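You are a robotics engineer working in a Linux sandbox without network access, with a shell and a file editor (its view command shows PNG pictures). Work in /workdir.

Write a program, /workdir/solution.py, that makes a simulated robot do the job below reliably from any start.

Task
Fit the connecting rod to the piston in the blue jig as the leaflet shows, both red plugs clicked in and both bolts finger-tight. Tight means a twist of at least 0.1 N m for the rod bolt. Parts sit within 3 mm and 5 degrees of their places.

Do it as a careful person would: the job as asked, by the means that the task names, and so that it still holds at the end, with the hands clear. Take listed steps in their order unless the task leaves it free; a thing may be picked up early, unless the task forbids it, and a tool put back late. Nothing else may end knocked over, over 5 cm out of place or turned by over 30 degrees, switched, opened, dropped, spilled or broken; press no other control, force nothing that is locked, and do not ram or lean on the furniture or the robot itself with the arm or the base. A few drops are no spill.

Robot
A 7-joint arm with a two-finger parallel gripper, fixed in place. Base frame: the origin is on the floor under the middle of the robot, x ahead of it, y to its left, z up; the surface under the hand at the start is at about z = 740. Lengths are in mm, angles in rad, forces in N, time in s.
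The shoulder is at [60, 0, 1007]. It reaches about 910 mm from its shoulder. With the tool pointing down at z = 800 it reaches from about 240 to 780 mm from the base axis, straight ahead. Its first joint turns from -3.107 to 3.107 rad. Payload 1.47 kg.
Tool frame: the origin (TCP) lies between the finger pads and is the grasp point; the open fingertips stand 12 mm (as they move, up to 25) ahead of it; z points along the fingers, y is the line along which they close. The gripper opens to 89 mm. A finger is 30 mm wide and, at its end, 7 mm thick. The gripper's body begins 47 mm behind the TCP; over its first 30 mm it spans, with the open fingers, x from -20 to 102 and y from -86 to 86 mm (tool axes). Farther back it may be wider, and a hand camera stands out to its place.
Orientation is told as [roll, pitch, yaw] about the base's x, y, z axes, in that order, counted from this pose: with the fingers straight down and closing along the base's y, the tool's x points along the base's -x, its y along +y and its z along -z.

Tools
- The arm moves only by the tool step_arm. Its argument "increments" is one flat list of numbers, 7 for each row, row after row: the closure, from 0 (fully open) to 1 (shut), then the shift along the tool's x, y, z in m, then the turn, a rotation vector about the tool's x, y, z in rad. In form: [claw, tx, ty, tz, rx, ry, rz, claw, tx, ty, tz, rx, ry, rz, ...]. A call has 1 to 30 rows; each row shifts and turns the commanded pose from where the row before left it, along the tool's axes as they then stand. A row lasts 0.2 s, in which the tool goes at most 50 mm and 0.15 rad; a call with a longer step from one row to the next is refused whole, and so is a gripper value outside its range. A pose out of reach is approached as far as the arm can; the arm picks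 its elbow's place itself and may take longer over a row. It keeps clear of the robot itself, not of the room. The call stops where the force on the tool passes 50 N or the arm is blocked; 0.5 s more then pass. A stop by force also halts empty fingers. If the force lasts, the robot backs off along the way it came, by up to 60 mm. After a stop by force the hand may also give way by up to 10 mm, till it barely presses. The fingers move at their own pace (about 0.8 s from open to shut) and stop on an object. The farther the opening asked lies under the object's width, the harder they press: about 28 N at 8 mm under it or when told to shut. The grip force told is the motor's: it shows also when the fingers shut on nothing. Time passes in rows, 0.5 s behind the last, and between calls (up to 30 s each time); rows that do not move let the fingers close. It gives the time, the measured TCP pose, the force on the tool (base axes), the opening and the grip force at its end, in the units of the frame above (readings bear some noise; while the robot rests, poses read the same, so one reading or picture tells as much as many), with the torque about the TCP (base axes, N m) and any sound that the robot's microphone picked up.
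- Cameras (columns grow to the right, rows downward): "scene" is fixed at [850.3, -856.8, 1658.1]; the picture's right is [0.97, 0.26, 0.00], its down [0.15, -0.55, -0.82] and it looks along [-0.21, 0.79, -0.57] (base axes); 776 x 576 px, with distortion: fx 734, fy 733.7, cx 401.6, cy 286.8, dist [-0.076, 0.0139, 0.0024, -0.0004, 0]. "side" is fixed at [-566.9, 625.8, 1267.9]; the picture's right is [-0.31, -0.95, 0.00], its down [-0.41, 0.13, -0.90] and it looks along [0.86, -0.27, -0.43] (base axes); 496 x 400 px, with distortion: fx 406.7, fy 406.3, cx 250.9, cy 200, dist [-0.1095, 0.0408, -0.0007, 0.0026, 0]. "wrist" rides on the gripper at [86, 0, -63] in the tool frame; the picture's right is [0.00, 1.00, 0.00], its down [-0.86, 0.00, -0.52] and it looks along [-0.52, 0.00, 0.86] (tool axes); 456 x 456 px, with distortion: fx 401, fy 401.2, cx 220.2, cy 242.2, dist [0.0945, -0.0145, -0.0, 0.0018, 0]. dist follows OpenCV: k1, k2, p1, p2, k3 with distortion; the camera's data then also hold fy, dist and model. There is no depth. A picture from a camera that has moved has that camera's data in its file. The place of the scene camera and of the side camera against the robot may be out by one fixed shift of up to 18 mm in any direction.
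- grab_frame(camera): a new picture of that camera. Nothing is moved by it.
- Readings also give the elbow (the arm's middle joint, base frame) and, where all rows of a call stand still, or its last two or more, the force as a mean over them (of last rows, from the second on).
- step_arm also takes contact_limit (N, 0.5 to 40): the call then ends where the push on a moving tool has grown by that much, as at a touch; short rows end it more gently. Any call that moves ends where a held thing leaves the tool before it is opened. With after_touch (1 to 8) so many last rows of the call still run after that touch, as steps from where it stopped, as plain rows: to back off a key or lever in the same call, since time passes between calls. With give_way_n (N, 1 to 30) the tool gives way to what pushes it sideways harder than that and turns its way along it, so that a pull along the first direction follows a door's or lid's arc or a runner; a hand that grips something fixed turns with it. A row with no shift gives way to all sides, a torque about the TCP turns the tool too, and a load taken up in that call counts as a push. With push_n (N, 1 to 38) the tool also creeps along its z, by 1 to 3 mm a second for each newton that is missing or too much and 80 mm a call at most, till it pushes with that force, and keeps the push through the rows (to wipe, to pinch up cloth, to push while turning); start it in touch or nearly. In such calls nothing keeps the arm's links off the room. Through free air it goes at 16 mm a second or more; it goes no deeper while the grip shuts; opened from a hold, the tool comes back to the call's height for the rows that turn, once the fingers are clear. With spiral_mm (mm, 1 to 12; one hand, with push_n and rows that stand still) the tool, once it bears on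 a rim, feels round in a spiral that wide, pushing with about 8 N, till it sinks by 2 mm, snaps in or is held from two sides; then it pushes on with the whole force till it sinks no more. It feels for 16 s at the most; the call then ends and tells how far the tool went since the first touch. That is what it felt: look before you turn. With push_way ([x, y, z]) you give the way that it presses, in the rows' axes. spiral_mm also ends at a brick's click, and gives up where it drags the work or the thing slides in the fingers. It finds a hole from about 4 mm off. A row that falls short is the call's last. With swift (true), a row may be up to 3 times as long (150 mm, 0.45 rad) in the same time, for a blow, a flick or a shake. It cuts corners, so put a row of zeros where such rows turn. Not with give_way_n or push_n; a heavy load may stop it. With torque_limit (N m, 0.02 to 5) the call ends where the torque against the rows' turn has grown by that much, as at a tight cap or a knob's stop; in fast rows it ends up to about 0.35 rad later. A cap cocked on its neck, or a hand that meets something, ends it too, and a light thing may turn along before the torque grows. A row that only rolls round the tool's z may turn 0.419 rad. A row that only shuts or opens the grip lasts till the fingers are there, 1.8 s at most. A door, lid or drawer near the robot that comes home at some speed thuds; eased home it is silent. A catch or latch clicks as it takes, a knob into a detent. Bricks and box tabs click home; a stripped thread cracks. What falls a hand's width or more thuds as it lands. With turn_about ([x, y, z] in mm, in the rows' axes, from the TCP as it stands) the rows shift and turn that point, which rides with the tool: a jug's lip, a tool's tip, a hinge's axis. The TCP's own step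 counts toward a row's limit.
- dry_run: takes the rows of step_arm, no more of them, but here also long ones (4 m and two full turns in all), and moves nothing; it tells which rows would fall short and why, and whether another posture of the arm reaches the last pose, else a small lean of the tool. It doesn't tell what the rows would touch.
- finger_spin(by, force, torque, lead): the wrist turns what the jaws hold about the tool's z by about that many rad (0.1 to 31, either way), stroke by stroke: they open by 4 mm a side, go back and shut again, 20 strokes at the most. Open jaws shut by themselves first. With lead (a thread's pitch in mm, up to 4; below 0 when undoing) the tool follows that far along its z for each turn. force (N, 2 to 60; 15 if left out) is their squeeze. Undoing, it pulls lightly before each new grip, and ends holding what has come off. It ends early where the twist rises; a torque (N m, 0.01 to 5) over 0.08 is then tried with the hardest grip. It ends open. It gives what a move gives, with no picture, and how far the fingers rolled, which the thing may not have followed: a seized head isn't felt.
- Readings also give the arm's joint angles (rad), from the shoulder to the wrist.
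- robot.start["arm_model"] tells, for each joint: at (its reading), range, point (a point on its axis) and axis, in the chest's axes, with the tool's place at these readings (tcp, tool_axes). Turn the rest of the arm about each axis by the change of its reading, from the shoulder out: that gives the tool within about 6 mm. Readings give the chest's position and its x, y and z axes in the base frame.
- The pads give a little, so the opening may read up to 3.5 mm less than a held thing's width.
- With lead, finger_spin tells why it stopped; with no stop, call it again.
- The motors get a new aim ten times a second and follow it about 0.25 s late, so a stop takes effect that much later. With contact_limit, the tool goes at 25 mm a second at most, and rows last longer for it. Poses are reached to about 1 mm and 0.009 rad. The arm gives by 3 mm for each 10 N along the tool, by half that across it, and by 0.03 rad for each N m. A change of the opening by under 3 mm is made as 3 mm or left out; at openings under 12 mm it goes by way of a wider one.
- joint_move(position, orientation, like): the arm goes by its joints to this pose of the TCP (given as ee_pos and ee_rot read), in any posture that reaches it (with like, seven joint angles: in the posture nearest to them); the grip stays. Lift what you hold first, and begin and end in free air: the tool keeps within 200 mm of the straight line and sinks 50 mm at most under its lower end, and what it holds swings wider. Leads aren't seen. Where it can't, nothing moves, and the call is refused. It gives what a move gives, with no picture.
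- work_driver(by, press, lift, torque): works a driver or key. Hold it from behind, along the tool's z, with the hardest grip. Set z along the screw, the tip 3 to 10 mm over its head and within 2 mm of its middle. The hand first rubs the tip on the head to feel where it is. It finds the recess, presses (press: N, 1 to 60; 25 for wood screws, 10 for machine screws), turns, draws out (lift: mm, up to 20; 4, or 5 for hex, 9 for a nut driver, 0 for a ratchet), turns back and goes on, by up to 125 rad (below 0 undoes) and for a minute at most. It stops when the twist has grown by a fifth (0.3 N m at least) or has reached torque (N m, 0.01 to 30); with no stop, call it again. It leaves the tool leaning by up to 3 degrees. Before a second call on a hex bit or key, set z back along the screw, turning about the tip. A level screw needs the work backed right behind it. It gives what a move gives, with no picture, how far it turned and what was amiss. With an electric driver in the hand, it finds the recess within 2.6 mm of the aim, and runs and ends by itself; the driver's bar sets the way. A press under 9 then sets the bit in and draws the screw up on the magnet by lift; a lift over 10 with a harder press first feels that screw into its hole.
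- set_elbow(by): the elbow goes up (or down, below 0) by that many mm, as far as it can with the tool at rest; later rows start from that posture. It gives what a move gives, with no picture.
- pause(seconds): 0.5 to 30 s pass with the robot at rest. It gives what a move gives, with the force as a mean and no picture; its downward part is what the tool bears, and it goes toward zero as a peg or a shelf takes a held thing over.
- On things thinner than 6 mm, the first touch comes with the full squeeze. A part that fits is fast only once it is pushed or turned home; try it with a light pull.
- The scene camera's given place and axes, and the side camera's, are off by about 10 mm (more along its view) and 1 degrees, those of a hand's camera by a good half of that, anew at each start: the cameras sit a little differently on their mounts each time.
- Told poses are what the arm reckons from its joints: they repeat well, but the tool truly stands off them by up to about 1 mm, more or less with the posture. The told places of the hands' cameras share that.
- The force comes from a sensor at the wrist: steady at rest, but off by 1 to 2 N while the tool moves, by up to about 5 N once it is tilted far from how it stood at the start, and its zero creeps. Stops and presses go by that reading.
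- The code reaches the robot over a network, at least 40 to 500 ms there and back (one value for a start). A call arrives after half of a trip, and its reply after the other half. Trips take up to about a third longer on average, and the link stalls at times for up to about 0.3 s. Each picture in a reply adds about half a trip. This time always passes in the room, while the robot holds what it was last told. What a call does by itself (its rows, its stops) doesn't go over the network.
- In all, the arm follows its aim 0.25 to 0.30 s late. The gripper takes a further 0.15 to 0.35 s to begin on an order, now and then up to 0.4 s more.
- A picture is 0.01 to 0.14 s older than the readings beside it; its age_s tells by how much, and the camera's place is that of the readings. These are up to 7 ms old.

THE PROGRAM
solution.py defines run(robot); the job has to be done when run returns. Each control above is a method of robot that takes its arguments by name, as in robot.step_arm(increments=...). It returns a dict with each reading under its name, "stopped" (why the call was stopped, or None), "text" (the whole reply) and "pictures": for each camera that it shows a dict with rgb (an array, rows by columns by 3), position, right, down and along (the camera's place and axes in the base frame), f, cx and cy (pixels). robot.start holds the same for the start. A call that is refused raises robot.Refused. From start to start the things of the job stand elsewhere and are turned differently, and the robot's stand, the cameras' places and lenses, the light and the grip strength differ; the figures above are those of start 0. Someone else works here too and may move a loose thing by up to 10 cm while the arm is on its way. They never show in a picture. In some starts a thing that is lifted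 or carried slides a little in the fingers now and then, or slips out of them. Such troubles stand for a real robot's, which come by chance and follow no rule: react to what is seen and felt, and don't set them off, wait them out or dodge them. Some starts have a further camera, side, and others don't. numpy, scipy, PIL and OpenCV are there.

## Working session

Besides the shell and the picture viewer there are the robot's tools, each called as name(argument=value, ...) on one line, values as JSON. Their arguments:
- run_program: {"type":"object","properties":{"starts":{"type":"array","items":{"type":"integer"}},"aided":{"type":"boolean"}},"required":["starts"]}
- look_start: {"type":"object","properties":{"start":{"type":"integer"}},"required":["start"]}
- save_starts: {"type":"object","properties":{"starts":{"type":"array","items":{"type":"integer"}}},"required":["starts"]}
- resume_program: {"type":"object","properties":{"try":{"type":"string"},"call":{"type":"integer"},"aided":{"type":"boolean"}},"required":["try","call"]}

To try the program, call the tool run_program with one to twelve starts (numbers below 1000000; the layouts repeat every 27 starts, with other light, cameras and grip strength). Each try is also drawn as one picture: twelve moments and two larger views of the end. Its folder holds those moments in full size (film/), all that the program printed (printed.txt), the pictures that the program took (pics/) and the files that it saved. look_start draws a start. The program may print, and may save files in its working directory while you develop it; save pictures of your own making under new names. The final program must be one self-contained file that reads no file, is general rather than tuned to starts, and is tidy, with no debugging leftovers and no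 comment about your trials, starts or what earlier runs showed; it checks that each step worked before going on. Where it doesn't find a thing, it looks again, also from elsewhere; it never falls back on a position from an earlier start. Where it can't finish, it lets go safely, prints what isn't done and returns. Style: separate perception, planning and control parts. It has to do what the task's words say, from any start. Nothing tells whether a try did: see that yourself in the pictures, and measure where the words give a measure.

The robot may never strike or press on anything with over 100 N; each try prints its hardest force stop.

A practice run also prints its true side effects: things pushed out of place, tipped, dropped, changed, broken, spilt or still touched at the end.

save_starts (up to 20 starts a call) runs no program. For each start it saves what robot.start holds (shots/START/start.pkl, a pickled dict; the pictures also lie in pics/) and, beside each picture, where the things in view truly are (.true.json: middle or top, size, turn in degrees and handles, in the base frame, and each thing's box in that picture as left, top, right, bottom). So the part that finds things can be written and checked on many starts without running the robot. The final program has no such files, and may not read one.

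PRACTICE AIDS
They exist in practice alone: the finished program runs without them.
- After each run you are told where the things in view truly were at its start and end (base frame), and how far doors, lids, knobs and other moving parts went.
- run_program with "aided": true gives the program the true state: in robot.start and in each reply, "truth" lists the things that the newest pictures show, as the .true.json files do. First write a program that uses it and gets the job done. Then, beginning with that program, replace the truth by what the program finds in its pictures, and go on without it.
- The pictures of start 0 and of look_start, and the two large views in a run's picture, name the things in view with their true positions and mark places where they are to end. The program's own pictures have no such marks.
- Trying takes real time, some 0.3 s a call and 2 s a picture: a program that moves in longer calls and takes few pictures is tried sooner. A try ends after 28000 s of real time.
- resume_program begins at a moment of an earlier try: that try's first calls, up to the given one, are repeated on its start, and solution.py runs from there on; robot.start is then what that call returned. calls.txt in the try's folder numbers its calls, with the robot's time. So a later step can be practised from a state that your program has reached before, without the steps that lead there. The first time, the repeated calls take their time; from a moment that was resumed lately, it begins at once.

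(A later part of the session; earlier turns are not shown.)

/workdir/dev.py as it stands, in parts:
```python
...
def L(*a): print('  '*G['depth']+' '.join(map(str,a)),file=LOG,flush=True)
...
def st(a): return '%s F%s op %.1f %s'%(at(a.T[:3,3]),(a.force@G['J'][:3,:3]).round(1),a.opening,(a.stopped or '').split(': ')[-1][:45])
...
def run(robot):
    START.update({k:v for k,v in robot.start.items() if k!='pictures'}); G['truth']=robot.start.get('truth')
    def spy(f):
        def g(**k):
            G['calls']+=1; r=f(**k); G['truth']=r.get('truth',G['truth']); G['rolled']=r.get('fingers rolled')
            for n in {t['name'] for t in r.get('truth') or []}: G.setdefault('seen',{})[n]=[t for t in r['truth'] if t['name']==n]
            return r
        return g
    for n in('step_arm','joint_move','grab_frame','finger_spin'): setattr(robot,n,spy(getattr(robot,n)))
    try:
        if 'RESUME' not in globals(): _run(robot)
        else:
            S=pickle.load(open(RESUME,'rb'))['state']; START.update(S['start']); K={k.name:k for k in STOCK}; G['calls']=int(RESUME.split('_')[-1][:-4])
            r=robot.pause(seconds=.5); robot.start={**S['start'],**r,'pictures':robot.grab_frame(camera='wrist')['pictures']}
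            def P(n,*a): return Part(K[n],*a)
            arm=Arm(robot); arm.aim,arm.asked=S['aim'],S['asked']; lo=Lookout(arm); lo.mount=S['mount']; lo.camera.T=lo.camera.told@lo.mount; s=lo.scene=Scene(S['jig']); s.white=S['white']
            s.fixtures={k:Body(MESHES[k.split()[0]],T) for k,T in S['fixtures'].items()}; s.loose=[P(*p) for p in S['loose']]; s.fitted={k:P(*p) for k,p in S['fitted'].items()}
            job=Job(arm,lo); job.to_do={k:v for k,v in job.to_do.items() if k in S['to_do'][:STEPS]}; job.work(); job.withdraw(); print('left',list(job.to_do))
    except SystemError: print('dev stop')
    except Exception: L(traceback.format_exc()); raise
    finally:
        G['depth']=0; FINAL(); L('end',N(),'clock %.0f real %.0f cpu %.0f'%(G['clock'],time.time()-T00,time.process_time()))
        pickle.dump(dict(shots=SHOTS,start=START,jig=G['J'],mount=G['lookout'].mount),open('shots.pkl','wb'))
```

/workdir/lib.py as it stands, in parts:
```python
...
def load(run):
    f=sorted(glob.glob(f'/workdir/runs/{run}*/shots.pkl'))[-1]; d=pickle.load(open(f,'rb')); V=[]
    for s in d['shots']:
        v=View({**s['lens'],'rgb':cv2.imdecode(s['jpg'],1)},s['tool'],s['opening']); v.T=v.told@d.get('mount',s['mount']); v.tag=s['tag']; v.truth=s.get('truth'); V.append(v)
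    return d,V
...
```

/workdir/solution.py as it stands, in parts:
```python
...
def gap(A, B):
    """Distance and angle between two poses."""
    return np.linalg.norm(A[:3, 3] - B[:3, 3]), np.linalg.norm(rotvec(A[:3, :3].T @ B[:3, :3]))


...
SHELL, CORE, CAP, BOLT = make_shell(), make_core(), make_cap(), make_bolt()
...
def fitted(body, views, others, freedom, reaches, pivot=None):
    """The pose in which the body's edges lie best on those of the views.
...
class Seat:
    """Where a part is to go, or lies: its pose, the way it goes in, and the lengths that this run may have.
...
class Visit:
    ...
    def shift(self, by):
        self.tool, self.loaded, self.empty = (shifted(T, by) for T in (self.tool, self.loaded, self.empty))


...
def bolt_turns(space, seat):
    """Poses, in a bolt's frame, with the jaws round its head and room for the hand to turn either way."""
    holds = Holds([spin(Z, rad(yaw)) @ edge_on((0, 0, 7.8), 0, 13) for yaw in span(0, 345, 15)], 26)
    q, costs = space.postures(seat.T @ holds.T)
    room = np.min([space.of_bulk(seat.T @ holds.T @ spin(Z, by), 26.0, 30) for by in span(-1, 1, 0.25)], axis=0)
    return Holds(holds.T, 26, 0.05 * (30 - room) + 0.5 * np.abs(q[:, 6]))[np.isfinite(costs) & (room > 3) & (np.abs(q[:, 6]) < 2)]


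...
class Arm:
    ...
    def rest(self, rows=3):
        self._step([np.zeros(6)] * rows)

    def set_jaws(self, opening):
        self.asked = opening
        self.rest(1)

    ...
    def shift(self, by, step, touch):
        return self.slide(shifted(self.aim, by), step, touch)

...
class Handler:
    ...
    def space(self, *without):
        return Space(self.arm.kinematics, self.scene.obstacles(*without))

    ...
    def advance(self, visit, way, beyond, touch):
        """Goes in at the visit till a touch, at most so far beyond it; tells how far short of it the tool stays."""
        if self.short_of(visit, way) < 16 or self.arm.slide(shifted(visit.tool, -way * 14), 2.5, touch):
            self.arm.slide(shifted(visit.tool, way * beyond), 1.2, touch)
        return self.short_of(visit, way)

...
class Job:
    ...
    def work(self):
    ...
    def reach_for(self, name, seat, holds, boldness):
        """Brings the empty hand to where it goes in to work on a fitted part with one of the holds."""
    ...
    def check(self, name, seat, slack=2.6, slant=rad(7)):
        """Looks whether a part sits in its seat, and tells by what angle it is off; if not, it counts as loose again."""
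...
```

```bash
cd /workdir && awk '/== rear bolt/{f=1} f' runs/034_start8/log.txt | cut -c1-170 | sed -n 22,80p; echo; awk '/== rear bolt/{f=1} f' runs/034_start5/log.txt | cut -c1-170 | grep -v "confirm\|pads\|true_up" | head -50
```

```text
  jig seen [-0.2 -0.2 -0. ]
  advanced short -0.7 [  0.2  36.2 252. ] F[-0.1  0.  -0. ] op 26.0  [c689 p137]
  screw False 12.008 [ -0.8  36.8 252.4] F[-0.2  0.2  0.1] op 20.1  [c690 p137]
  screw False 12.008 [  0.4  36.7 253.5] F[-0.3  0.3 -0.2] op 20.1  [c691 p137]
  screw False 12.008 [  1.3  36.8 253.7] F[-0.5  0.3 -0.1] op 20.1  [c692 p137]
  screw False 12.008 [  0.9  36.  253. ] F[-0.6  0.2 -0.3] op 20.1  [c693 p137]
  !!! it does not get tight [c695 p137]
== rear bolt 0.5 [c695 p137] clock 1670 real 3370 cpu 467
  check 0.49 [0.5 0.1 0.8] r[ 0.3  0.7 -0. ] true [ 2.  1. -0.] tilt 1 [c702 p139]
  jig seen [ 0.3 -0.   0.5]
  advanced short -0.8 [ -0.1  36.8 252.3] F[-0.4  0.  -0.3] op 26.0  [c708 p140]
  screw False 12.008 [ -0.3  36.9 252.8] F[-0.7 -0.1 -0.4] op 22.4  [c709 p140]
  screw False 12.008 [ -0.1  36.8 252.7] F[-0.4 -0.1 -0.4] op 22.4  [c710 p140]
  screw False 12.008 [ -0.1  35.7 254.5] F[-0.4 -0.  -0.1] op 23.1  [c711 p140]
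  screw False 0.0 [ -0.5  36.9 259.3] F[-0.5  0.1  2. ] op 0.0 the grip shut on nothing [c712 p140]
  !!! it does not get tight [c714 p140]
== rear bolt 1.0 [c714 p140] clock 1836 real 3687 cpu 468
  check 0.50 [-0.8  0.7  0.5] r[ 0.1 -0.2  0. ] true [ 2.  0. -1.] tilt 0 [c721 p142]
  jig seen [-0.3 -0.2 -0. ]
  advanced short -0.2 [ -0.3  36.8 252.5] F[-0.5  0.  -0.3] op 26.0  [c726 p143]
  screw False 12.008 [  0.2  38.4 254. ] F[-0.4 -0.1 -0.1] op 20.1  [c727 p143]
  screw False 12.008 [ -1.6  37.  253.4] F[-0.1  0.1 -0.2] op 20.1  [c728 p143]
  screw False 12.008 [ -0.8  36.5 253.2] F[-0.5 -0.  -0.3] op 20.1  [c729 p143]
  screw False 12.008 [ -1.6  35.5 252.9] F[-0.2  0.3 -0.2] op 20.1  [c730 p143]
  !!! it does not get tight [c732 p143]
== rear bolt 1.5 [c732 p143] clock 2046 real 4119 cpu 469
  check 0.50 [-1.9  0.2  0.5] r[ 0.2 -0.9  0. ] true [ 2. -0. -0.] tilt 0 [c739 p145]
  jig seen [-0.2 -0.5 -0.7]
  advanced short -0.3 [ -0.1  36.6 251.7] F[-0.4 -0.1 -0.4] op 26.0  [c744 p146]
  screw False 12.008 [ -0.1  36.  252.7] F[-0.6 -0.1 -0.2] op 20.1  [c745 p146]
  screw False 12.008 [  0.1  37.3 252.7] F[-0.7 -0.2 -0.5] op 20.1  [c746 p146]
  screw False 12.008 [ -0.2  37.4 253.8] F[-0.6  0.1 -0.5] op 20.1  [c747 p146]
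  screw False 12.008 [  1.4  36.9 253.7] F[-0.7  0.1 -0.5] op 20.1  [c748 p146]
  !!! it does not get tight [c750 p146]
== rear bolt 2.0 [c750 p146] clock 2269 real 4543 cpu 470
  check 0.51 [-0.4  0.   0.6] r[-0.2  0.1  0. ] true [ 2.  0. -0.] tilt 0 [c757 p148]
  jig seen [-0.3 -0.3  0. ]
  advanced short 0.1 [ -0.3  37.  252.8] F[-0.6 -0.1 -0.5] op 26.0  [c762 p149]
  screw False 12.008 [ -0.9  37.4 253.7] F[-0.5  0.  -0.5] op 22.4  [c763 p149]
  screw False 6.632 [  0.2  37.9 257. ] F[-0.8  0.  -0.5] op 0.0 the grip shut on nothing [c764 p149]
  screw False 0.0 [  0.2  37.9 257. ] F[-0.7  0.  -0.5] op 0.0 the jaws are shut, and hold nothing [c765 p149]
  screw False 0.0 [  0.2  37.9 257. ] F[-0.8  0.  -0.5] op 0.0 the jaws are shut, and hold nothing [c766 p149]
  !!! it does not get tight [c768 p149]
== rear bolt 2.5 [c768 p149] clock 2377 real 4694 cpu 470
  check 0.51 [-1.7  0.7  0.5] r[ 0.1 -0.5  0. ] true [ 2.  0. -1.] tilt 0 [c775 p151]
  jig seen [-0.4 -0.8 -1.7]
  advanced short -1.2 [ -0.1  35.8 249.8] F[-0.8  0.3 -0.5] op 26.0  [c781 p152]
  screw False 12.008 [  0.2  36.5 251.4] F[-0.7  0.2 -0.3] op 20.1  [c782 p152]
  screw False 12.008 [  0.5  35.5 252.2] F[-0.8  0.2 -0.3] op 20.1  [c783 p152]
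  screw False 12.008 [  0.4  36.1 253.7] F[-0.8  0.  -0.5] op 20.1  [c784 p152]
  screw False 11.205 [ -0.6  34.3 257.2] F[-0.6  0.2 -0.3] op 0.0 the grip shut on nothing [c785 p152]
  !!! it does not get tight [c787 p152]
== rear bolt 3.0 [c787 p152] clock 2600 real 5142 cpu 471
  check 0.47 [-0.7 -0.7  0.4] r[ 0.2 -0.4  0. ] true [ 2.  1. -0.] tilt 0 [c794 p154]
  jig seen [-0.3 -0.5 -0.5]
  advanced short 0.1 [ -0.5  37.  252.3] F[-0.8  0.2 -0.5] op 26.0  [c799 p155]
  screw False 12.008 [ -1.   36.4 253.1] F[-0.6  0.1 -0.6] op 22.4  [c800 p155]
  screw False 12.008 [ -0.5  37.1 254.3] F[-0.6  0.3 -0.6] op 23.1  [c801 p155]
  screw False 0.0 [ -0.3  37.2 255.9] F[-0.8  0.2  0.9] op 0.0 the jaws are shut, and hold nothing [c802 p155]

== rear bolt 0.0 [c485 p99] clock 940 real 2345 cpu 308
  plan None 1s
  ROUGH ('[90.8  6.1 31.4] tilt 2 lean -2 cam 4', 'w 52.0 op 56', 'STAGE [ 438.7 -109.3    8.3]') 46s
  route JJLLL 2s
  touch 12 [98.1  4.2 92.9] F[-0.2  1.6 -0.1] op 55.6 the force on the tool changed by as much as w to go 7.5 [c502 p101]
  !!! the arm was stopped on its way (stopped in row 17: the force on the tool changed by as much as was asked; the commanded pose now lies on the row's line, as far alon
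== rear bolt 0.5 [c502 p101] clock 1008 real 2455 cpu 360
  plan None 1s
  SHOVE ('[89.  -8.5 32.4] tilt 9 lean 8 cam 10', 88.0, array([  5., -20.])) 74s
  route LJLLL 3s
  touch 12 [101.9 -20.2  89. ] F[-0.4  0.5  1.2] op 87.5 the force on the tool changed by as much as w to go 40.8 [c521 p103]
  !!! the arm was stopped on its way (stopped in row 3: the force on the tool changed by as much as was asked; the commanded pose now lies on the row's line, as far along
== rear bolt 1.0 [c521 p103] clock 1082 real 2619 cpu 440
  plan None 1s
  ROUGH ('[90.8  6.3 31.2] tilt 2 lean -2 cam 4', 'w 52.0 op 56', 'STAGE [ 432.7 -107.     8.3]') 47s
  route LJLLL 3s
  picked op 11.9 refit 0.9 mm 0.0 deg [c548 p107]
  route LLLJ 2s
  carried [431.3 -91.9  31.1] tilt 2 lean -2 cam 154 gap 0 op 56.0 [c555 p107]
  touch 4 [431.3 -91.5  36.5] F[-0.2  0.9  0.6] op 11.9 the force on the tool changed by as much as w to go 10.4 [c557 p107]
  advanced short 5.4 [431.3 -91.5  36.5] F[-0.2  0.9  0.6] op 11.9 the force on the tool changed by as much as w [c557 p107]
  left [430.8 -89.8  81.4] F[-0.4  1.   0.1] op 56.4  [c559 p107]
  search bolt [440.  -96.6  12. ]
    review 5 new: bolt [441.3 -89.7   8.5] lying 0.56 doubts [[264.0, -121.0], [279.0, -115.0], [294.0, -121.0]] lacking [] 5s [c582 p114]
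  plan ('[ 433.1 -106.2   30.9] tilt 52 lean 0 cam 64', 'w 13.6 op 27', '') 2s
  picked op 14.9 refit 0.5 mm 0.1 deg [c600 p118]
  carried [-19.6  31.3 259.2] tilt 30 lean 0 cam -165 gap 18 op 21.6 [c605 p118]
  carried [-19.5  30.8 257.7] tilt 30 lean -0 cam -165 gap 18 op 21.6 [c608 p119]
  jig seen [-0.2 -0.1  0.3]
  advanced short 0.7 [-19.6  30.3 258.7] F[-0.2  1.2 -0. ] op 14.9  [c612 p120]
  left [-41.4  24.  297.3] F[-0.3  1.3  0.1] op 21.3  [c614 p120]
  check 0.46 [0.6 0.5 5.3] r[ 0.4 -0.6  0. ] true [-0. -1. -1.] tilt 0 [c620 p122]
  jig seen [ 0.1 -0.   0.2]
  advanced short -0.6 [ -0.4  37.  252.4] F[-0.3  1.1  0.3] op 26.5  [c627 p123]
  screw False 12.008 [ -0.7  36.8 251.4] F[-0.2  1.1 -0.2] op 21.9  [c628 p123]
  screw False 12.008 [  0.1  36.5 250.5] F[-0.1  1.   0.3] op 20.0  [c629 p123]
  screw True 1.187 [  0.5  36.5 250.4] F[-0.2  0.9  0.3] op 20.0 the twist at the wrist rose to the torque ask [c630 p123]
  check 0.52 [0.5 0.4 0.4] r[ 0.1  0.1 -0. ] true [-0. -0. -2.] tilt 0 [c641 p125]
== front bolt 0.0 [c641 p125] clock 1430 real 3205 cpu 509
  plan None 0s
  ROUGH ('[-166.4  131.1   32.1] tilt 27 lean 1 cam -104', 'w 32.0 op 36', 'STAGE [ 442.  -109.2    8.3]') 23s
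  picked op 19.2 refit 5.5 mm 0.0 deg [c660 p129]
  carried [ 452.1 -108.    32.1] tilt 27 lean 1 cam -44 gap 0 op 36.0 [c665 p129]
  touch 4 [ 451.4 -107.7   32.3] F[-0.9  0.5  0.5] op 19.2 the force on the tool changed by as much as w to go 5.3 [c667 p129]
  advanced short 0.2 [ 451.4 -107.7   32.3] F[-0.9  0.5  0.5] op 19.2 the force on the tool changed by as much as w [c667 p129]
  left [ 466.6 -122.2   73.3] F[-0.8  0.9 -0.2] op 35.6  [c669 p129]
  search bolt [439.3 -96.5   6.9]
    review 5 new: bolt [ 447.2 -102.     8.6] lying 0.55 doubts [] lacking [] 4s [c696 p136]
  plan ('[ 451.1 -119.8   30.9] tilt 52 lean 0 cam -77', 'w 13.6 op 27', '') 0s
  picked op 13.2 refit 0.2 mm 0.1 deg [c712 p140]
```

```bash
cd /workdir && sed -n 686,700p runs/034_start8/calls.txt | cut -c1-400; tail -30 runs/034_start8/printed.txt | cut -c1-250; ls runs/034_start8/film
```

```text
686 1466.8 s step_arm
687 1466.9 s grab_frame
688 1469.5 s step_arm
689 1472.5 s step_arm
690 1513.1 s finger_spin
691 1562.1 s finger_spin
692 1611.2 s finger_spin
693 1666.5 s finger_spin
694 1667.8 s step_arm
695 1670.3 s step_arm
696 1672.0 s joint_move
697 1673.0 s step_arm
698 1673.2 s grab_frame
699 1675.8 s joint_move
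700 1678.3 s joint_move
rod: the rod did not come up
rear sleeve: the arm was stopped on its way (the held thing left the tool; the commanded pose is now the measured one)
rear bolt: it does not get tight
rear bolt: it does not get tight
rear bolt: it does not get tight
rear bolt: it does not get tight
rear bolt: it does not get tight
rear bolt: it does not get tight
rear bolt: it does not get tight
Not done: rear bolt, front bolt.
00_0s.png
01_45s.png
02_100s.png
03_197s.png
04_336s.png
05_521s.png
06_916s.png
07_1128s.png
08_1417s.png
09_1830s.png
10_2275s.png
11_2722s.png
```

```bash
cd /workdir && for d in runs/033_start2 runs/033_start4 runs/034_start5 runs/033_start0; do echo "# $d"; awk '/== rear bolt/{f=1} f' $d/log.txt | grep -E "==|carried.*gap (8|13|18|23) |advanced|check|screw|spiral|pads" | cut -c1-130; done | head -90
```

```text
# runs/033_start2
== rear bolt 0.0 [c515 p111] clock 1115 real 864 cpu 118
  pads 0.60 [1.3 0.7] 5.7 deg p115
  carried [ 11.7  29.7 252.6] tilt 60 lean 0 cam 151 gap 8 op 21.6 [c537 p115]
  pads 0.48 [-2.1  1.2] -7.2 deg p116
  carried [ 18.2  36.6 253. ] tilt 67 lean 0 cam -179 gap 8 op 21.6 [c541 p116]
  advanced short 26.4 [ 18.1  36.5 280. ] F[ 1.7  0.6 -0.3] op 16.0 the force on the tool changed by as much as w [c544 p117]
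  spiral 6 3 moved [ -4.2  -3.5 -33.7] [ 13.9  33.  246.3] F[2.1 0.3 2.7] op 14.8 it sank and bears again, or is held from two  [c
  check 0.17 [-3.1  1.1 -2.4] r[-4.5 -6.3 -1.7] [c554 p119]
== rear bolt 0.5 [c554 p119] clock 1205 real 958 cpu 125
  pads 0.62 [-0.2  0.1] -0.1 deg p123
  carried [ 19.9  36.3 248.9] tilt 75 lean 1 cam -177 gap 13 op 21.6 [c578 p123]
  pads 0.48 [0.2 0.6] -0.0 deg p124
  carried [ 20.6  36.  248.8] tilt 75 lean -0 cam -180 gap 13 op 21.6 [c581 p124]
  advanced short 0.3 [ 21.1  36.  249.9] F[ 1.8  0.1 -1. ] op 16.4  [c586 p125]
  check 0.49 [-0.4  0.1  6.7] r[ 0.3  0.2 -0.2] [c597 p127]
  advanced short -0.6 [  0.2  36.8 252.4] F[-0.  -0.4  0.3] op 26.4  [c604 p128]
  screw False 12.008 [  0.2  35.4 250.8] F[ 0.  -0.4 -0.4] op 20.0  [c605 p128]
  screw False 12.008 [  0.9  36.5 249.9] F[0.1 0.9 1.6] op 20.0  [c606 p128]
  screw True 1.187 [  1.8  35.7 250.4] F[-0.   0.6  1.2] op 20.0 the twist at the wrist rose to the torque ask [c607 p128]
  check 0.48 [0.2 0.2 1.1] r[ 0.6 -0.2 -1.8] [c616 p130]
== front bolt 0.0 [c616 p130] clock 1449 real 1270 cpu 134
  pads 0.42 [-1.2  0.9] -0.5 deg p150
  advanced short 0.6 [432.1 -76.4  26.6] F[-0.4 -0.1  1. ] op 49.6 the force on the tool changed by as much as w [c710 p150]
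  pads 0.52 [-0.3  0.2] 0.9 deg p154
  carried [ 15.1 -52.2 243.7] tilt 77 lean -0 cam -45 gap 8 op 21.6 [c733 p154]
  pads 0.50 [0.6 0.7] -8.4 deg p155
  carried [ 12.3 -49.3 247.4] tilt 68 lean 0 cam -46 gap 8 op 21.6 [c737 p155]
  advanced short 29.1 [ 12.7 -48.9 276.4] F[ 2.6  0.7 -0.4] op 16.4 the force on the tool changed by as much as w [c740 p156]
  spiral 6 3 moved [  0.6  -1.2 -32.3] [ 13.2 -50.2 244.1] F[2.8 0.  1.9] op 16.4 it sank and bears again, or is held from two  [c
  check 0.49 [-1.1  0.3  5.9] r[-0.1 -0.9  5.2] [c751 p158]
  advanced short -0.7 [  0.1 -36.4 252.6] F[-0.1  0.2 -0.2] op 26.4  [c758 p159]
  screw False 12.008 [  0.2 -36.8 250.9] F[-0.2 -0.3  0. ] op 22.4  [c759 p159]
  screw False 12.008 [ -0.  -35.9 251. ] F[-0.2 -0.1 -0.7] op 22.8  [c760 p159]
  screw True 1.361 [ -0.8 -35.8 250.8] F[-0.1 -0.3 -0.2] op 20.0 the twist at the wrist rose to the torque ask [c761 p159]
  check 0.50 [-0.4 -0.1  1.5] r[-0.4  0.5  3.2] [c769 p161]
# runs/033_start4
== rear bolt 0.0 [c629 p138] clock 1210 real 1008 cpu 165
  pads 0.34 [-2.1  2.5] -1.8 deg p142
  advanced short 2.5 [440.9 -89.7  34.2] F[ 0.8 -0.4  1.6] op 18.9 the force on the tool changed by as much as w [c657 p142]
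  pads 0.39 [-0.3 -0.7] -2.1 deg p153
  carried [ 20.7  37.2 251.4] tilt 32 lean -1 cam 179 gap 13 op 21.6 [c702 p153]
  pads 0.39 [1.6 1.7] 4.9 deg p154
  carried [-20.1  35.8 253.7] tilt 27 lean -1 cam -1 gap 13 op 21.6 [c709 p154]
  advanced short 0.3 [-20.2  35.7 255.2] F[ 0.5 -0.4  0.6] op 14.9  [c713 p155]
  check 0.44 [-0.5 -0.2  6.9] r[ 0.1 -0.1  0. ] [c722 p157]
  advanced short 0.2 [  0.2  36.3 253.5] F[ 0.4 -0.1  0.5] op 25.7  [c728 p158]
  screw False 12.008 [  0.1  37.3 251.2] F[ 0.3  0.1 -0.1] op 20.8  [c729 p158]
  screw False 12.008 [  0.3  36.8 250. ] F[0.6 0.4 0.7] op 20.0  [c730 p158]
  screw True 1.152 [  0.8  37.1 250.5] F[ 0.5 -0.2  0.5] op 20.0 the twist at the wrist rose to the torque ask [c731 p158]
  check 0.47 [ 0.5 -0.   1.8] r[ 0.2 -0.8 -3.6] [c740 p160]
== front bolt 0.0 [c740 p160] clock 1546 real 1329 cpu 199
  pads 0.39 [-0.1  0.1] -0.2 deg p164
  carried [-21.8 -36.3 242.5] tilt 91 lean -0 cam -14 gap 8 op 21.6 [c763 p164]
  pads 0.43 [ 1.2 -0.9] 4.5 deg p165
advanced short -0.0 [ -66.6 -154.1   31.2] F[0.9 0.1 0.7] op 13.2 the force on the tool changed by as much as w [c772 p165]
== front bolt 0.5 [c774 p165] clock 1619 real 1378 cpu 209
  pads 0.38 [ 0. -0.] 0.1 deg p169
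  carried [-19.6 -36.6 245.4] tilt 91 lean -0 cam -19 gap 8 op 21.6 [c797 p169]
  pads 0.41 [ 0.9 -2.5] 2.2 deg p170
advanced short -2.2 [ -65.4 -155.6   27.4] F[ 1.2 -0.4  0.6] op 12.7 the force on the tool changed by as much as w [c806 p170]
== front bolt 1.0 [c808 p170] clock 1697 real 1430 cpu 218
  pads 0.42 [ 0.3 -0.6] 0.8 deg p174
  carried [-19.7 -36.1 243.5] tilt 90 lean -0 cam -46 gap 8 op 21.6 [c832 p174]
  pads 0.43 [0.2 0.3] 2.2 deg p175
advanced short 0.1 [ -64.9 -152.8   29.3] F[ 1.3 -0.7  0.4] op 13.2 the force on the tool changed by as much as w [c841 p175]
== front bolt 1.5 [c843 p175] clock 1777 real 1485 cpu 227
  pads 0.42 [ 0.1 -0.1] 0.6 deg p179
  carried [-22.1 -36.8 242.2] tilt 90 lean 0 cam 45 gap 8 op 21.6 [c866 p179]
  pads 0.43 [ 0.2 -0.4] 0.5 deg p180
  advanced short -0.9 [-21.9 -37.  241.4] F[1.5 1.5 0.6] op 16.5  [c870 p180]
  check 0.42 [ 0.  -0.6  6.4] r[ 1.1 -0.3  0. ] [c880 p182]
  advanced short -0.1 [  0.  -36.9 251.2] F[ 0.7 -0.2  0.3] op 26.5  [c886 p183]
  screw False 12.008 [ -0.2 -36.6 250.2] F[ 0.4 -1.5  1.4] op 21.6  [c887 p183]
  screw False 11.048 [  0.1 -35.3 250.5] F[ 0.6 -1.   0.6] op 20.0  [c888 p183]
  screw True 0.716 [ -0.3 -35.7 250.4] F[ 1.  -0.9  0. ] op 20.0 the twist at the wrist rose to the torque ask [c889 p183]
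  check 0.50 [-0.3  0.4  1.8] r[-0.1 -0.6  0.4] [c897 p185]
# runs/034_start5
== rear bolt 0.0 [c485 p99] clock 940 real 2345 cpu 308
== rear bolt 0.5 [c502 p101] clock 1008 real 2455 cpu 360
== rear bolt 1.0 [c521 p103] clock 1082 real 2619 cpu 440
  advanced short 5.4 [431.3 -91.5  36.5] F[-0.2  0.9  0.6] op 11.9 the force on the tool changed by as much as w [c557 p107]
  carried [-19.6  31.3 259.2] tilt 30 lean 0 cam -165 gap 18 op 21.6 [c605 p118]
  pads 0.54 [-1.  -1.3] -0.2 deg true [ 1. -1. -2.] tilt 0 p119
  carried [-19.5  30.8 257.7] tilt 30 lean -0 cam -165 gap 18 op 21.6 [c608 p119]
  advanced short 0.7 [-19.6  30.3 258.7] F[-0.2  1.2 -0. ] op 14.9  [c612 p120]
  check 0.46 [0.6 0.5 5.3] r[ 0.4 -0.6  0. ] true [-0. -1. -1.] tilt 0 [c620 p122]
  advanced short -0.6 [ -0.4  37.  252.4] F[-0.3  1.1  0.3] op 26.5  [c627 p123]
  screw False 12.008 [ -0.7  36.8 251.4] F[-0.2  1.1 -0.2] op 21.9  [c628 p123]
  screw False 12.008 [  0.1  36.5 250.5] F[-0.1  1.   0.3] op 20.0  [c629 p123]
```

```bash
cd /workdir && python - <<'E'
import json,glob
for s in (8,5):
    seen={}
    for f in glob.glob(f'shots/{s}/*.true.json')+glob.glob(f'shots/{s}/pics/*.true.json'):
        d=json.load(open(f)); d=d if isinstance(d,list) else d.get('things',d)
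        for t in d:
            if 'bolt' in t['name'] or 'sleeve' in t['name'] or 'cap' in t['name'] or 'connecting' in t['name']: seen[(t['name'],str(t.get('centre')))]={k:v for k,v in t.items() if k!='box'}
    for v in seen.values(): print(s,v)
E
```

```text
8 {'name': 'connecting rod', 'centre': [656.0, -143.0, 831.0], 'size': [24.0, 91.0, 154.0], 'yaw': -75.0, 'tilt': 0, 'foot_top_z': [754.0, 908.0]}
8 {'name': 'rod bearing cap', 'centre': [747.0, -390.0, 757.0], 'size': [24.0, 91.0, 34.0], 'yaw': 6.0, 'tilt': 0, 'foot_top_z': [740.0, 774.0]}
8 {'name': 'dowel sleeve', 'centre': [568.0, 224.0, 756.0], 'size': [12.0, 11.0, 16.0], 'yaw': -66.0, 'tilt': 0, 'foot_top_z': [748.0, 764.0]}
8 {'name': 'dowel sleeve', 'centre': [761.0, -44.0, 748.0], 'size': [12.0, 11.0, 16.0], 'yaw': 99.0, 'tilt': 0, 'foot_top_z': [740.0, 756.0]}
8 {'name': 'rod bolt', 'centre': [503.0, 273.0, 747.0], 'size': [17.0, 17.0, 49.0], 'yaw': 130.0, 'tilt': 83, 'foot_top_z': [734.0, 759.0]}
8 {'name': 'rod bolt', 'centre': [501.0, 216.0, 747.0], 'size': [17.0, 17.0, 49.0], 'yaw': 175.0, 'tilt': 83, 'foot_top_z': [732.0, 761.0]}
5 {'name': 'connecting rod', 'centre': [644.0, 5.0, 831.0], 'size': [24.0, 91.0, 154.0], 'yaw': -87.0, 'tilt': 0, 'foot_top_z': [754.0, 908.0]}
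5 {'name': 'rod bearing cap', 'centre': [536.0, -220.0, 757.0], 'size': [24.0, 91.0, 34.0], 'yaw': 106.0, 'tilt': 0, 'foot_top_z': [740.0, 774.0]}
5 {'name': 'dowel sleeve', 'centre': [612.0, 263.0, 748.0], 'size': [12.0, 11.0, 16.0], 'yaw': 4.0, 'tilt': 0, 'foot_top_z': [740.0, 756.0]}
5 {'name': 'dowel sleeve', 'centre': [746.0, 190.0, 748.0], 'size': [12.0, 11.0, 16.0], 'yaw': 147.0, 'tilt': 0, 'foot_top_z': [740.0, 756.0]}
5 {'name': 'rod bolt', 'centre': [782.0, 318.0, 747.0], 'size': [17.0, 17.0, 49.0], 'yaw': -130.0, 'tilt': 83, 'foot_top_z': [732.0, 761.0]}
5 {'name': 'rod bolt', 'centre': [642.0, 80.0, 747.0], 'size': [17.0, 17.0, 49.0], 'yaw': -128.0, 'tilt': 83, 'foot_top_z': [734.0, 759.0]}
```

```bash
cd /workdir && export OMP_NUM_THREADS=1 && python pics.py 034_start8 133 134 135 136 137 138 && ls v | head -80 | tr '\n' ' '
```

```text
a.png a.txt b.png b.txt b1.png b2.png d1.txt d2.txt fail.txt fix_029_start0.pkl fix_029_start15.pkl fix_029_start19.pkl fix_029_start9.pkl o1.txt o2.txt plan.txt plan_a.txt plan_b.txt sc0.png sc12.png scene_0.pkl scene_1.pkl scene_10.pkl scene_11.pkl scene_12.pkl scene_13.pkl scene_14.pkl scene_15.pkl scene_16.pkl scene_17.pkl scene_18.pkl scene_19.pkl scene_2.pkl scene_20.pkl scene_21.pkl scene_22.pkl scene_23.pkl scene_24.pkl scene_25.pkl scene_26.pkl scene_3.pkl scene_4.pkl scene_5.pkl scene_6.pkl scene_7.pkl scene_8.pkl scene_9.pkl scenes_old 
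```

View /workdir/v/a.png

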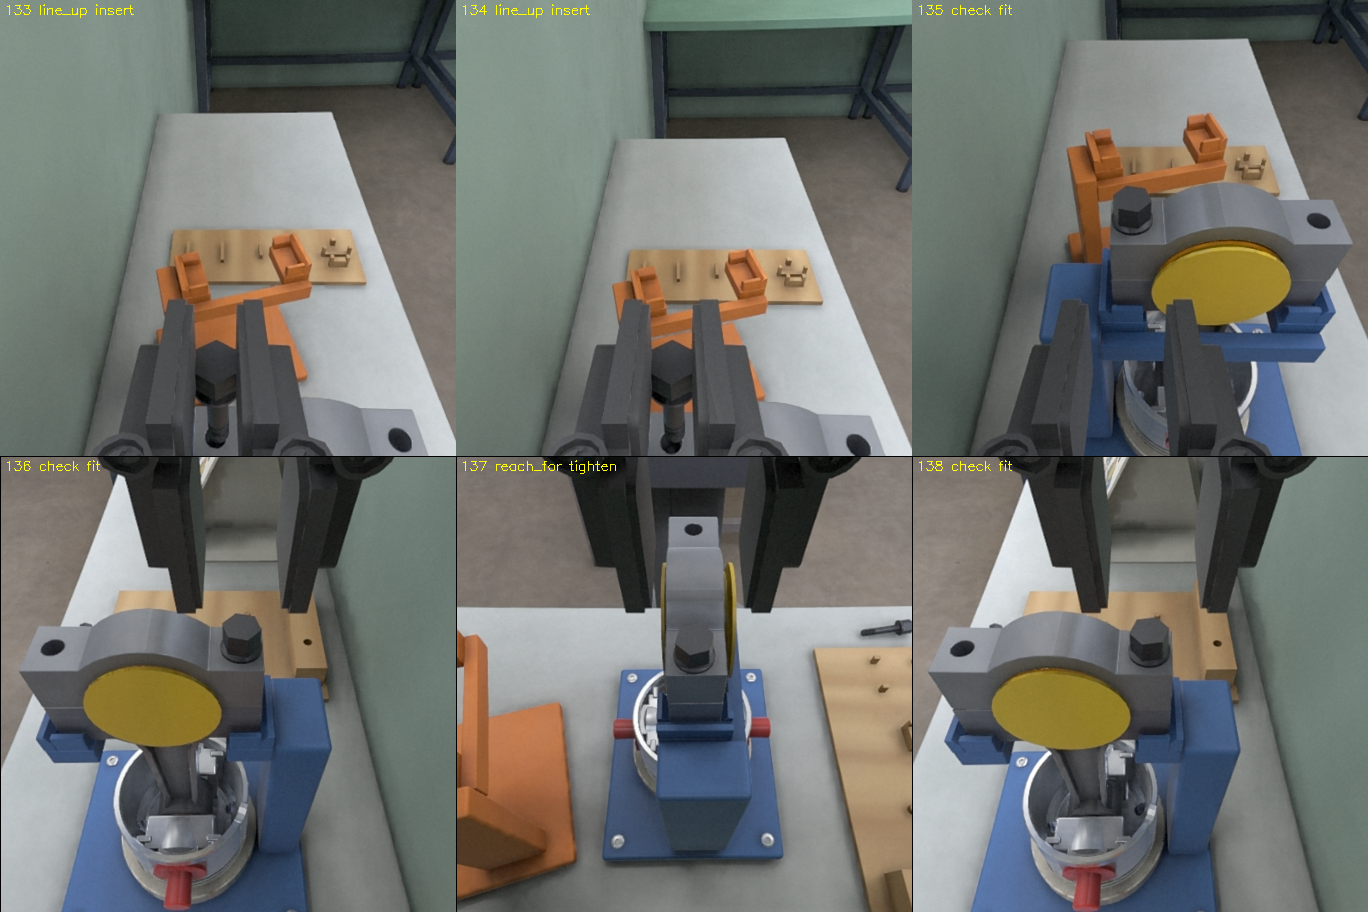

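```bash
cd /workdir && for d in runs/033_start{0,2,4} runs/034_start{3,5,6,7,8,10,11}; do echo "# $d picks $(grep -c 'picked op' $d/log.txt)"; awk '/^==/{s=$2" "$3} /plan \(|ROUGH \(/{pl=$0} /!!!.*(come up|slipped|left the tool)/{print s, "|", pl, "|", $0} /pads/{gsub(/[\[\]]/," "); if ($3*$3+$4*$4>2.5 || $5*$5>6) print s,"   slide",$2,$3,$4,$5}' $d/log.txt | sed 's/  */ /g; s/the commanded pose.*//' | cut -c1-200; done
```

```text
# runs/033_start0 picks 14
pin 0.0 slide 0.69 1.8 -1.4 0.3
rear sleeve slide 0.55 1.8 -2.1 2.2
rear sleeve slide 0.44 2.2 -2.2 -1.6
rear sleeve slide 0.53 3.1 -3.5 -3.4
rear sleeve slide 0.61 -2. 2.3 6.4
front sleeve slide 0.62 1. -2.9 -17.7
front sleeve slide 0.61 1.3 -2.5 -19.3
front sleeve slide 0.39 2.7 -1.8 1.6
core 0.0 slide 0.38 -1.2 1.4 15.3
upper shell slide 0.60 -0.8 0.8 -2.7
# runs/033_start2 picks 15
pin 0.0 slide 0.67 1.3 -1.6 -1.0
rear sleeve slide 0.67 2.9 -3.8 -4.5
front sleeve slide 0.56 3.8 -2.9 -0.3
front sleeve slide 0.48 1.1 0.2 6.0
core 0.0 slide 0.33 0.5 -0.5 -24.8
core 0.0 slide 0.39 -0.9 1.5 1.6
cap 0.0 slide 0.59 2. -1. 1.1
rear bolt slide 0.60 1.3 0.7 5.7
rear bolt slide 0.48 -2.1 1.2 -7.2
front bolt slide 0.50 0.6 0.7 -8.4
# runs/033_start4 picks 20
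rear sleeve slide 0.49 0.8 -0.5 2.7
front sleeve slide 0.48 2.5 -3. -3.1
front sleeve slide 0.58 -2.2 1.8 -0.9
front sleeve slide 0.57 3.6 -2.2 4.5
front sleeve slide 0.60 3.8 -3.5 2.8
front sleeve slide 0.53 3.2 -2.8 3.4
front sleeve slide 0.57 2.7 -2.2 2.2
core 0.0 slide 0.28 0.9 -1.4 0.3
core 0.0 slide 0.33 -4.8 7.4 2.6
rear bolt slide 0.34 -2.1 2.5 -1.8
rear bolt slide 0.39 1.6 1.7 4.9
front bolt slide 0.43 1.2 -0.9 4.5
front bolt slide 0.41 0.9 -2.5 2.2
# runs/034_start3 picks 10
upper shell | ROUGH ('[ 47.1 -12.8 212.6] tilt 30 lean -29 cam 58', 'w 84.0 op 88', 'STAGE [560.4 -82.2 1. ]') 30s | !!! the shell did not come up [c546 p115]
# runs/034_start5 picks 16
rear bolt slide 0.54 -1. -1.3 -0.2
# runs/034_start6 picks 39
core 0.0 slide 0.31 -6.7 5.4 -22.9
upper shell | plan ('[409.4 -7.4 44.8] tilt 24 lean -0 cam 84', 'w 23.7 op 37', '') 0s | !!! the shell did not come up [c454 p91]
# runs/034_start7 picks 25
pin 0.0 slide 0.65 -1.2 1.2 3.4
front sleeve slide 0.63 0. -0.2 4.2
front sleeve slide 0.60 0.4 0.5 2.6
core 0.0 slide 0.26 -2.5 -0.9 0.0
core 0.0 slide 0.35 -10.2 4.3 -22.9
upper shell | plan ('[381.8 -3.7 47.4] tilt 0 lean 0 cam 107', 'w 23.7 op 37', '') 0s | !!! the shell did not come up [c444 p91]
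upper shell | plan ('[404.3 -4. 48.3] tilt 0 lean -0 cam 143', 'w 23.7 op 37', '') 0s | !!! the shell did not come up [c483 p101]
upper shell | plan ('[578.1 27.3 30.2] tilt 45 lean -0 cam 149', 'w 52.8 op 66', 'STAGE [559.9 -96.9 26.4]') 6s | !!! the shell did not come up [c841 p155]
upper shell | plan ('[588. 20.1 30.2] tilt 45 lean -0 cam 151', 'w 52.8 op 66', 'STAGE [559.9 -96.9 26.4]') 6s | !!! the arm was stopped on its way (the held thing left the tool; 
upper shell | plan ('[470.7 19.4 30.1] tilt 45 lean 0 cam 120', 'w 52.8 op 66', 'STAGE [559.9 38.1 26.4]') 6s | !!! the arm was stopped on its way (the held thing left the tool; 
# runs/034_start8 picks 16
rod 0.0 | plan ('[152.8 20. 162.3] tilt 0 lean 0 cam 105', 'w 24.0 op 37', '') 0s | !!! the rod did not come up [c111 p28]
rod 0.5 slide 0.56 0.7 1.6 -0.1
pin 0.0 slide 0.57 1.6 -0.5 0.5
rear sleeve | plan ('[-212.4 -67.3 40.7] tilt 0 lean 0 cam 150', 'w 12.0 op 25', '') 6s | !!! the arm was stopped on its way (the held thing left the tool; 
rear bolt slide 0.42 0.7 -0.7 -4.1
# runs/034_start10 picks 41
rod 0.0 slide 0.18 -0.1 1.8 0.6
rod 0.0 slide 0.57 -1.1 3.4 -1.0
core 0.0 | plan ('[559.7 -8. 53.4] tilt 0 lean 0 cam 75', 'w 32.0 op 45', '') 0s | !!! the arm was stopped on its way (the held thing left the tool; 
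core 0.5 slide 0.32 -1.5 1.3 -0.0
upper shell | plan ('[346.3 23.5 46.9] tilt 0 lean 0 cam 77', 'w 23.7 op 37', '') 0s | !!! the arm was stopped on its way (the held thing left the tool; 
upper shell | plan ('[571.4 -18.6 34.5] tilt 45 lean -0 cam -45', 'w 52.8 op 66', 'STAGE [547.2 -10.4 11.8]') 9s | !!! the arm was stopped on its way (the held thing left the tool; 
# runs/034_start11 picks 9
```

```bash
cd /workdir && export OMP_NUM_THREADS=1 && python pics.py 034_start3 88 94 95 96 97 98 99 100 -zrod
```

```text
(no output)
```

View /workdir/v/a.png

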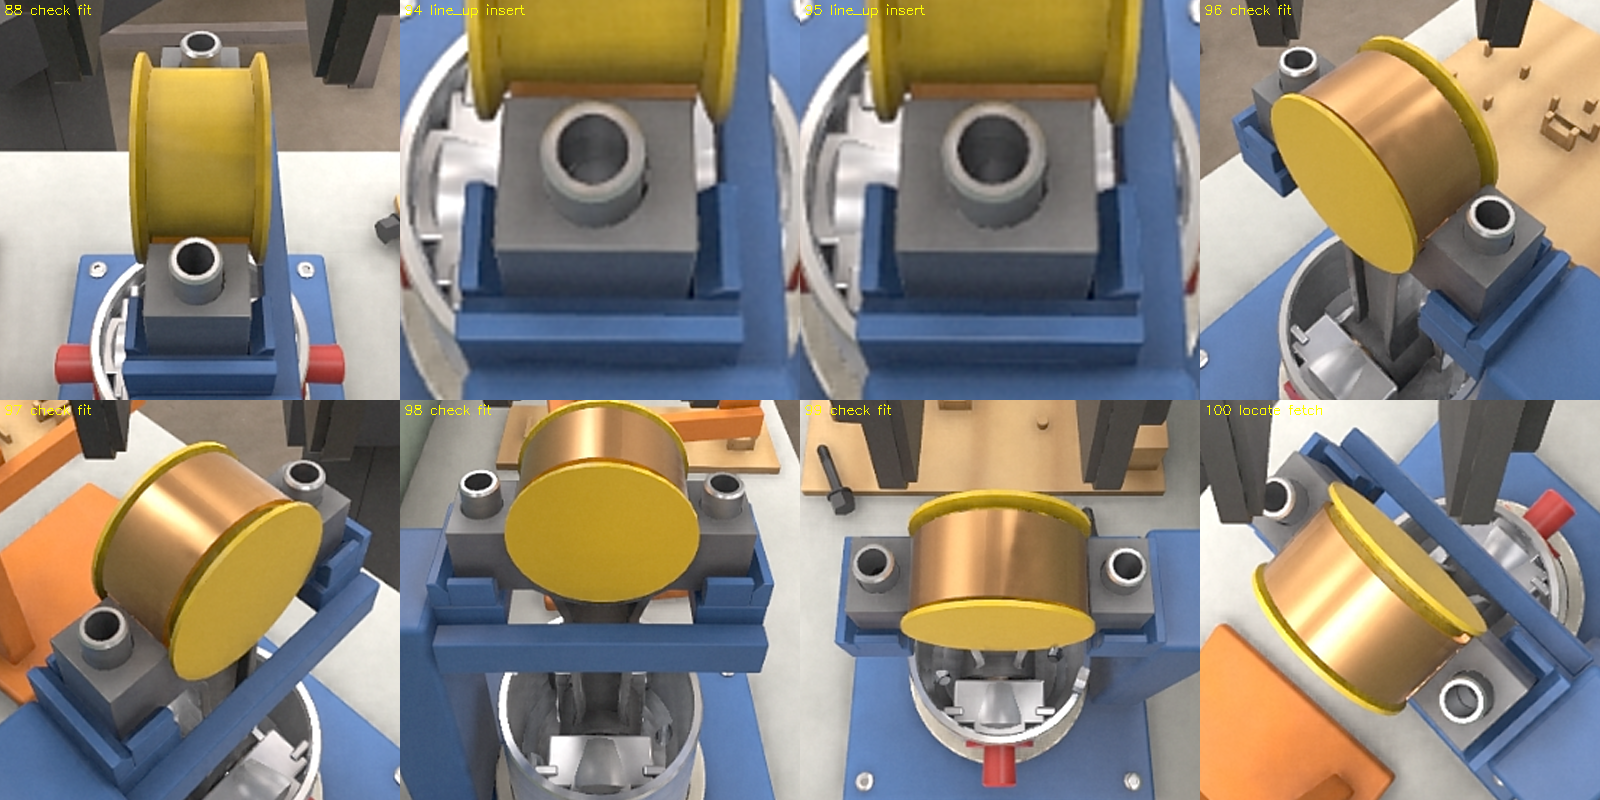

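```bash
cd /workdir && python - <<'E'
s=open('dev.py').read()
s=s.replace("job.to_do={k:v for k,v in job.to_do.items() if k in S['to_do'][:STEPS]}; job.work();","job.to_do={k:v for k,v in job.to_do.items() if k in S['to_do'][:STEPS]}; globals().get('experiment',lambda j:0)(job); job.work();")
s=s.replace("arm.aim,arm.asked=S['aim'],S['asked'];","arm.aim,arm.asked=(S['aim'],S['asked']) if gap(arm.T,S['aim'])[0]<4 else (arm.T,arm.opening);")
open('dev.py','w').write(s)
E
cat > mk.sh <<'E'
# mk.sh [RUN CALL [STEPS [experiment.py]]] : dev build, optionally resuming from a saved state
cat src/*.py dev.py > solution.py
if [ -n "$1" ]; then echo "RESUME='$(ls -d /workdir/runs/$1*/state_$2.pkl | tail -1)'; STEPS=${3:-20}" >> solution.py; fi
if [ -n "$4" ]; then cat $4 >> solution.py; fi
python -m pyflakes solution.py 2>/dev/null | head
E
cat > x1.py <<'E'
def experiment(job):
    arm,h=job.arm,job.handler; name='rear bolt'; seat=job.to_do[name]
    for lift,low in ((14,True),(14,False),(30,True)):
        visit=job.reach_for(name,Seat(BOLT,seat.T,-Z,[35],[(0,0,0)]),bolt_turns(h.space(),seat),0)
        h.advance(visit,-Z,0,5); arm.set_jaws(0); L('grip',st(arm))
        arm.shift(Z*lift,2,10); arm.rest(3); L('lifted',st(arm))
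        if low: arm.shift(-Z*(lift+1),0.8,3); arm.rest(3); L('lowered',st(arm))
        arm.set_jaws(26); arm.shift(Z*35,4,10)
        job.check(name,seat,9)
        if job.scene.fitted[name].T[2,3]>seat.T[2,3]+3: L('CAUGHT'); break
    else: del job.to_do[name]
E
sh mk.sh 034_start8 695 2 x1.py
```

```text
(no output)
```

resume_program(try="034_start8", call=683, aided=true)

```text
start 8: the program ran to its end; ended at 1847 s after 99 calls; force stops 0; side effects: none; picture: runs/035_start8/film.png
truly, at the start (base frame, mm): connecting rod middle [656.0, -143.0, 831.0], turned -75.0 degrees; rod bearing cap middle [747.0, -390.0, 757.0], turned 6.0 degrees; bare piston middle [636.0, 10.0, 790.0], turned -90.0 degrees; gudgeon pin middle [523.0, -27.0, 754.0], turned 93.0 degrees; bearing shell middle [537.0, -138.0, 753.0], turned 59.0 degrees; bearing shell middle [686.0, -391.0, 753.0], turned -105.0 degrees; yellow transit core middle [592.0, -420.0, 768.0], turned 26.0 degrees; dowel sleeve middle [568.0, 224.0, 756.0], turned -66.0 degrees; dowel sleeve middle [761.0, -44.0, 748.0], turned 99.0 degrees; red pin plug middle [624.0, 220.0, 767.0], turned 83.0 degrees; red pin plug middle [529.0, -276.0, 767.0], turned 83.0 degrees; rod bolt middle [503.0, 273.0, 747.0], turned 130.0 degrees; rod bolt middle [501.0, 216.0, 747.0], turned 175.0 degrees; orange rod stand middle [666.0, -140.0, 816.0], turned -75.0 degrees
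truly, at the end (base frame, mm): connecting rod middle [636.0, 10.0, 859.0], turned -91.0 degrees; rod bearing cap middle [637.0, 11.0, 953.0], turned -91.0 degrees; bare piston middle [637.0, 10.0, 790.0], turned -90.0 degrees; gudgeon pin middle [636.0, 11.0, 801.0], turned -90.0 degrees; bearing shell middle [637.0, 11.0, 923.0], turned -90.0 degrees; bearing shell middle [635.0, 11.0, 949.0], turned -90.0 degrees; yellow transit core middle [636.0, 11.0, 935.0], turned 90.0 degrees; dowel sleeve middle [600.0, 11.0, 937.0], turned 143.0 degrees; red pin plug middle [636.0, 47.0, 801.0], turned -179.0 degrees; red pin plug middle [637.0, -27.0, 801.0], turned 0.0 degrees; rod bolt middle [673.0, 10.0, 947.0], turned 141.0 degrees; rod bolt middle [600.0, 11.0, 947.0], turned -85.0 degrees; orange rod stand middle [665.0, -140.0, 816.0], turned -75.0 degrees
left []
```

```bash
cd /workdir; cut -c1-150 runs/035_start8/log.txt
```

```text
jig seen [ 0.1 -0.1  0.3]
advanced short 0.0 [ -0.5  36.9 253. ] F[-0.1  0.1  0.1] op 26.0  [c702 p0]
grip [ -0.5  36.9 253.1] F[-0.2  0.2  0.3] op 13.3 
touch 10 [ -0.9  37.1 261.2] F[-0.1  0.4 -0.2] op 13.3 the force on the tool changed by as much as w to go 5.9 [c704 p0]
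lifted [ -0.1  36.6 255.5] F[ 0.1  0.8 -0.9] op 12.8 
touch 3 [ -0.1  36.6 255.5] F[-0.   0.2  0.3] op 12.8 the force on the tool changed by as much as w to go 9.3 [c706 p0]
lowered [ -0.1  36.6 255.5] F[0.  0.4 0.2] op 12.8 
check 0.46 [-1.1  0.3  5.3] r[ 0.7 -0.2  0. ] true [ 2.  1. -1.] tilt 0 [c716 p2]
CAUGHT
== rear bolt 0.0 [c716 p2] clock 1495 real 1075 cpu 2
  check 0.46 [-0.9  0.4  5.5] r[ 0.6 -0.3  0. ] true [ 1.  1. -1.] tilt 0 [c723 p4]
  jig seen [-0.   0.2  0.1]
  advanced short -0.5 [  0.1  36.7 252.3] F[-0.3  0.2  0.1] op 26.0  [c728 p5]
  screw False 12.008 [ -0.6  36.9 251. ] F[-0.2  0.2 -0.2] op 20.1  [c729 p5]
  screw False 12.008 [ -0.2  36.7 250. ] F[-0.5  0.6  0.8] op 20.1  [c730 p5]
  screw True 0.908 [  0.   36.  250.4] F[-0.7  0.2 -0.2] op 20.1 the twist at the wrist rose to the torque ask [c731 p5]
  check 0.54 [-0.2  0.3  0.5] r[ 0.2 -0.1  0. ] true [ 2.  1. -1.] tilt 0 [c740 p7]
== front bolt 0.0 [c740 p7] clock 1641 real 1389 cpu 3
  confirm True bolt [-216.4 -135.4    7. ] lying 0.57 by 0.4 mm 0.1 deg [c746 p9]
  plan ('[-233.  -136.8   30.7] tilt 7 lean -0 cam 5', 'w 13.6 op 27', '') 2s
  picked op 13.3 refit 0.2 mm 0.1 deg [c756 p11]
  carried [-20.7 -31.  247.5] tilt 90 lean -0 cam -15 gap 8 op 21.6 [c759 p11]
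  pads 0.55 [ 0.6 -1. ] 1.4 deg true [2. 1. 0.] tilt 1 p12
  jig seen [ 0.3 -0.4 -0.7]
  true_up 1.0 0.002 -> 0.9 0.003
  advanced short 0.3 [-20.7 -31.3 247. ] F[ 0.2 -0.2  0. ] op 12.8  [c764 p12]
  left [-65.2 -20.2 246.6] F[ 0.1 -0.1  0.2] op 21.9  [c766 p12]
  check 0.51 [-0.4 -0.2  4.8] r[-0.9 -0.6 -0. ] true [ 1.  1. -1.] tilt 0 [c774 p14]
  jig seen [0.1 0.2 0.7]
  advanced short -0.7 [  0.  -36.  252.8] F[-0.7 -0.1 -0.2] op 26.0  [c780 p15]
  screw False 12.008 [ -0.3 -35.8 251. ] F[-0.5 -0.  -0.7] op 21.9  [c781 p15]
  screw False 12.008 [  0.2 -36.3 249.7] F[-0.6 -1.1  0.8] op 19.6  [c782 p15]
  screw True 0.75 [ -0.5 -35.5 249.4] F[-0.4  0.2 -0.4] op 20.1 the twist at the wrist rose to the torque ask [c783 p15]
  check 0.56 [-0.9  0.2  0.4] r[-0.1 -0.3 -0. ] true [ 1.  1. -1.] tilt 0 [c792 p17]
FINAL pin [1 1 0]/42; lower shell [1 2 0]/4; core [ 1  1 -1]/16; upper shell [1 0 0]/176;
end [c793 p17] clock 1847 real 1694 cpu 11
```

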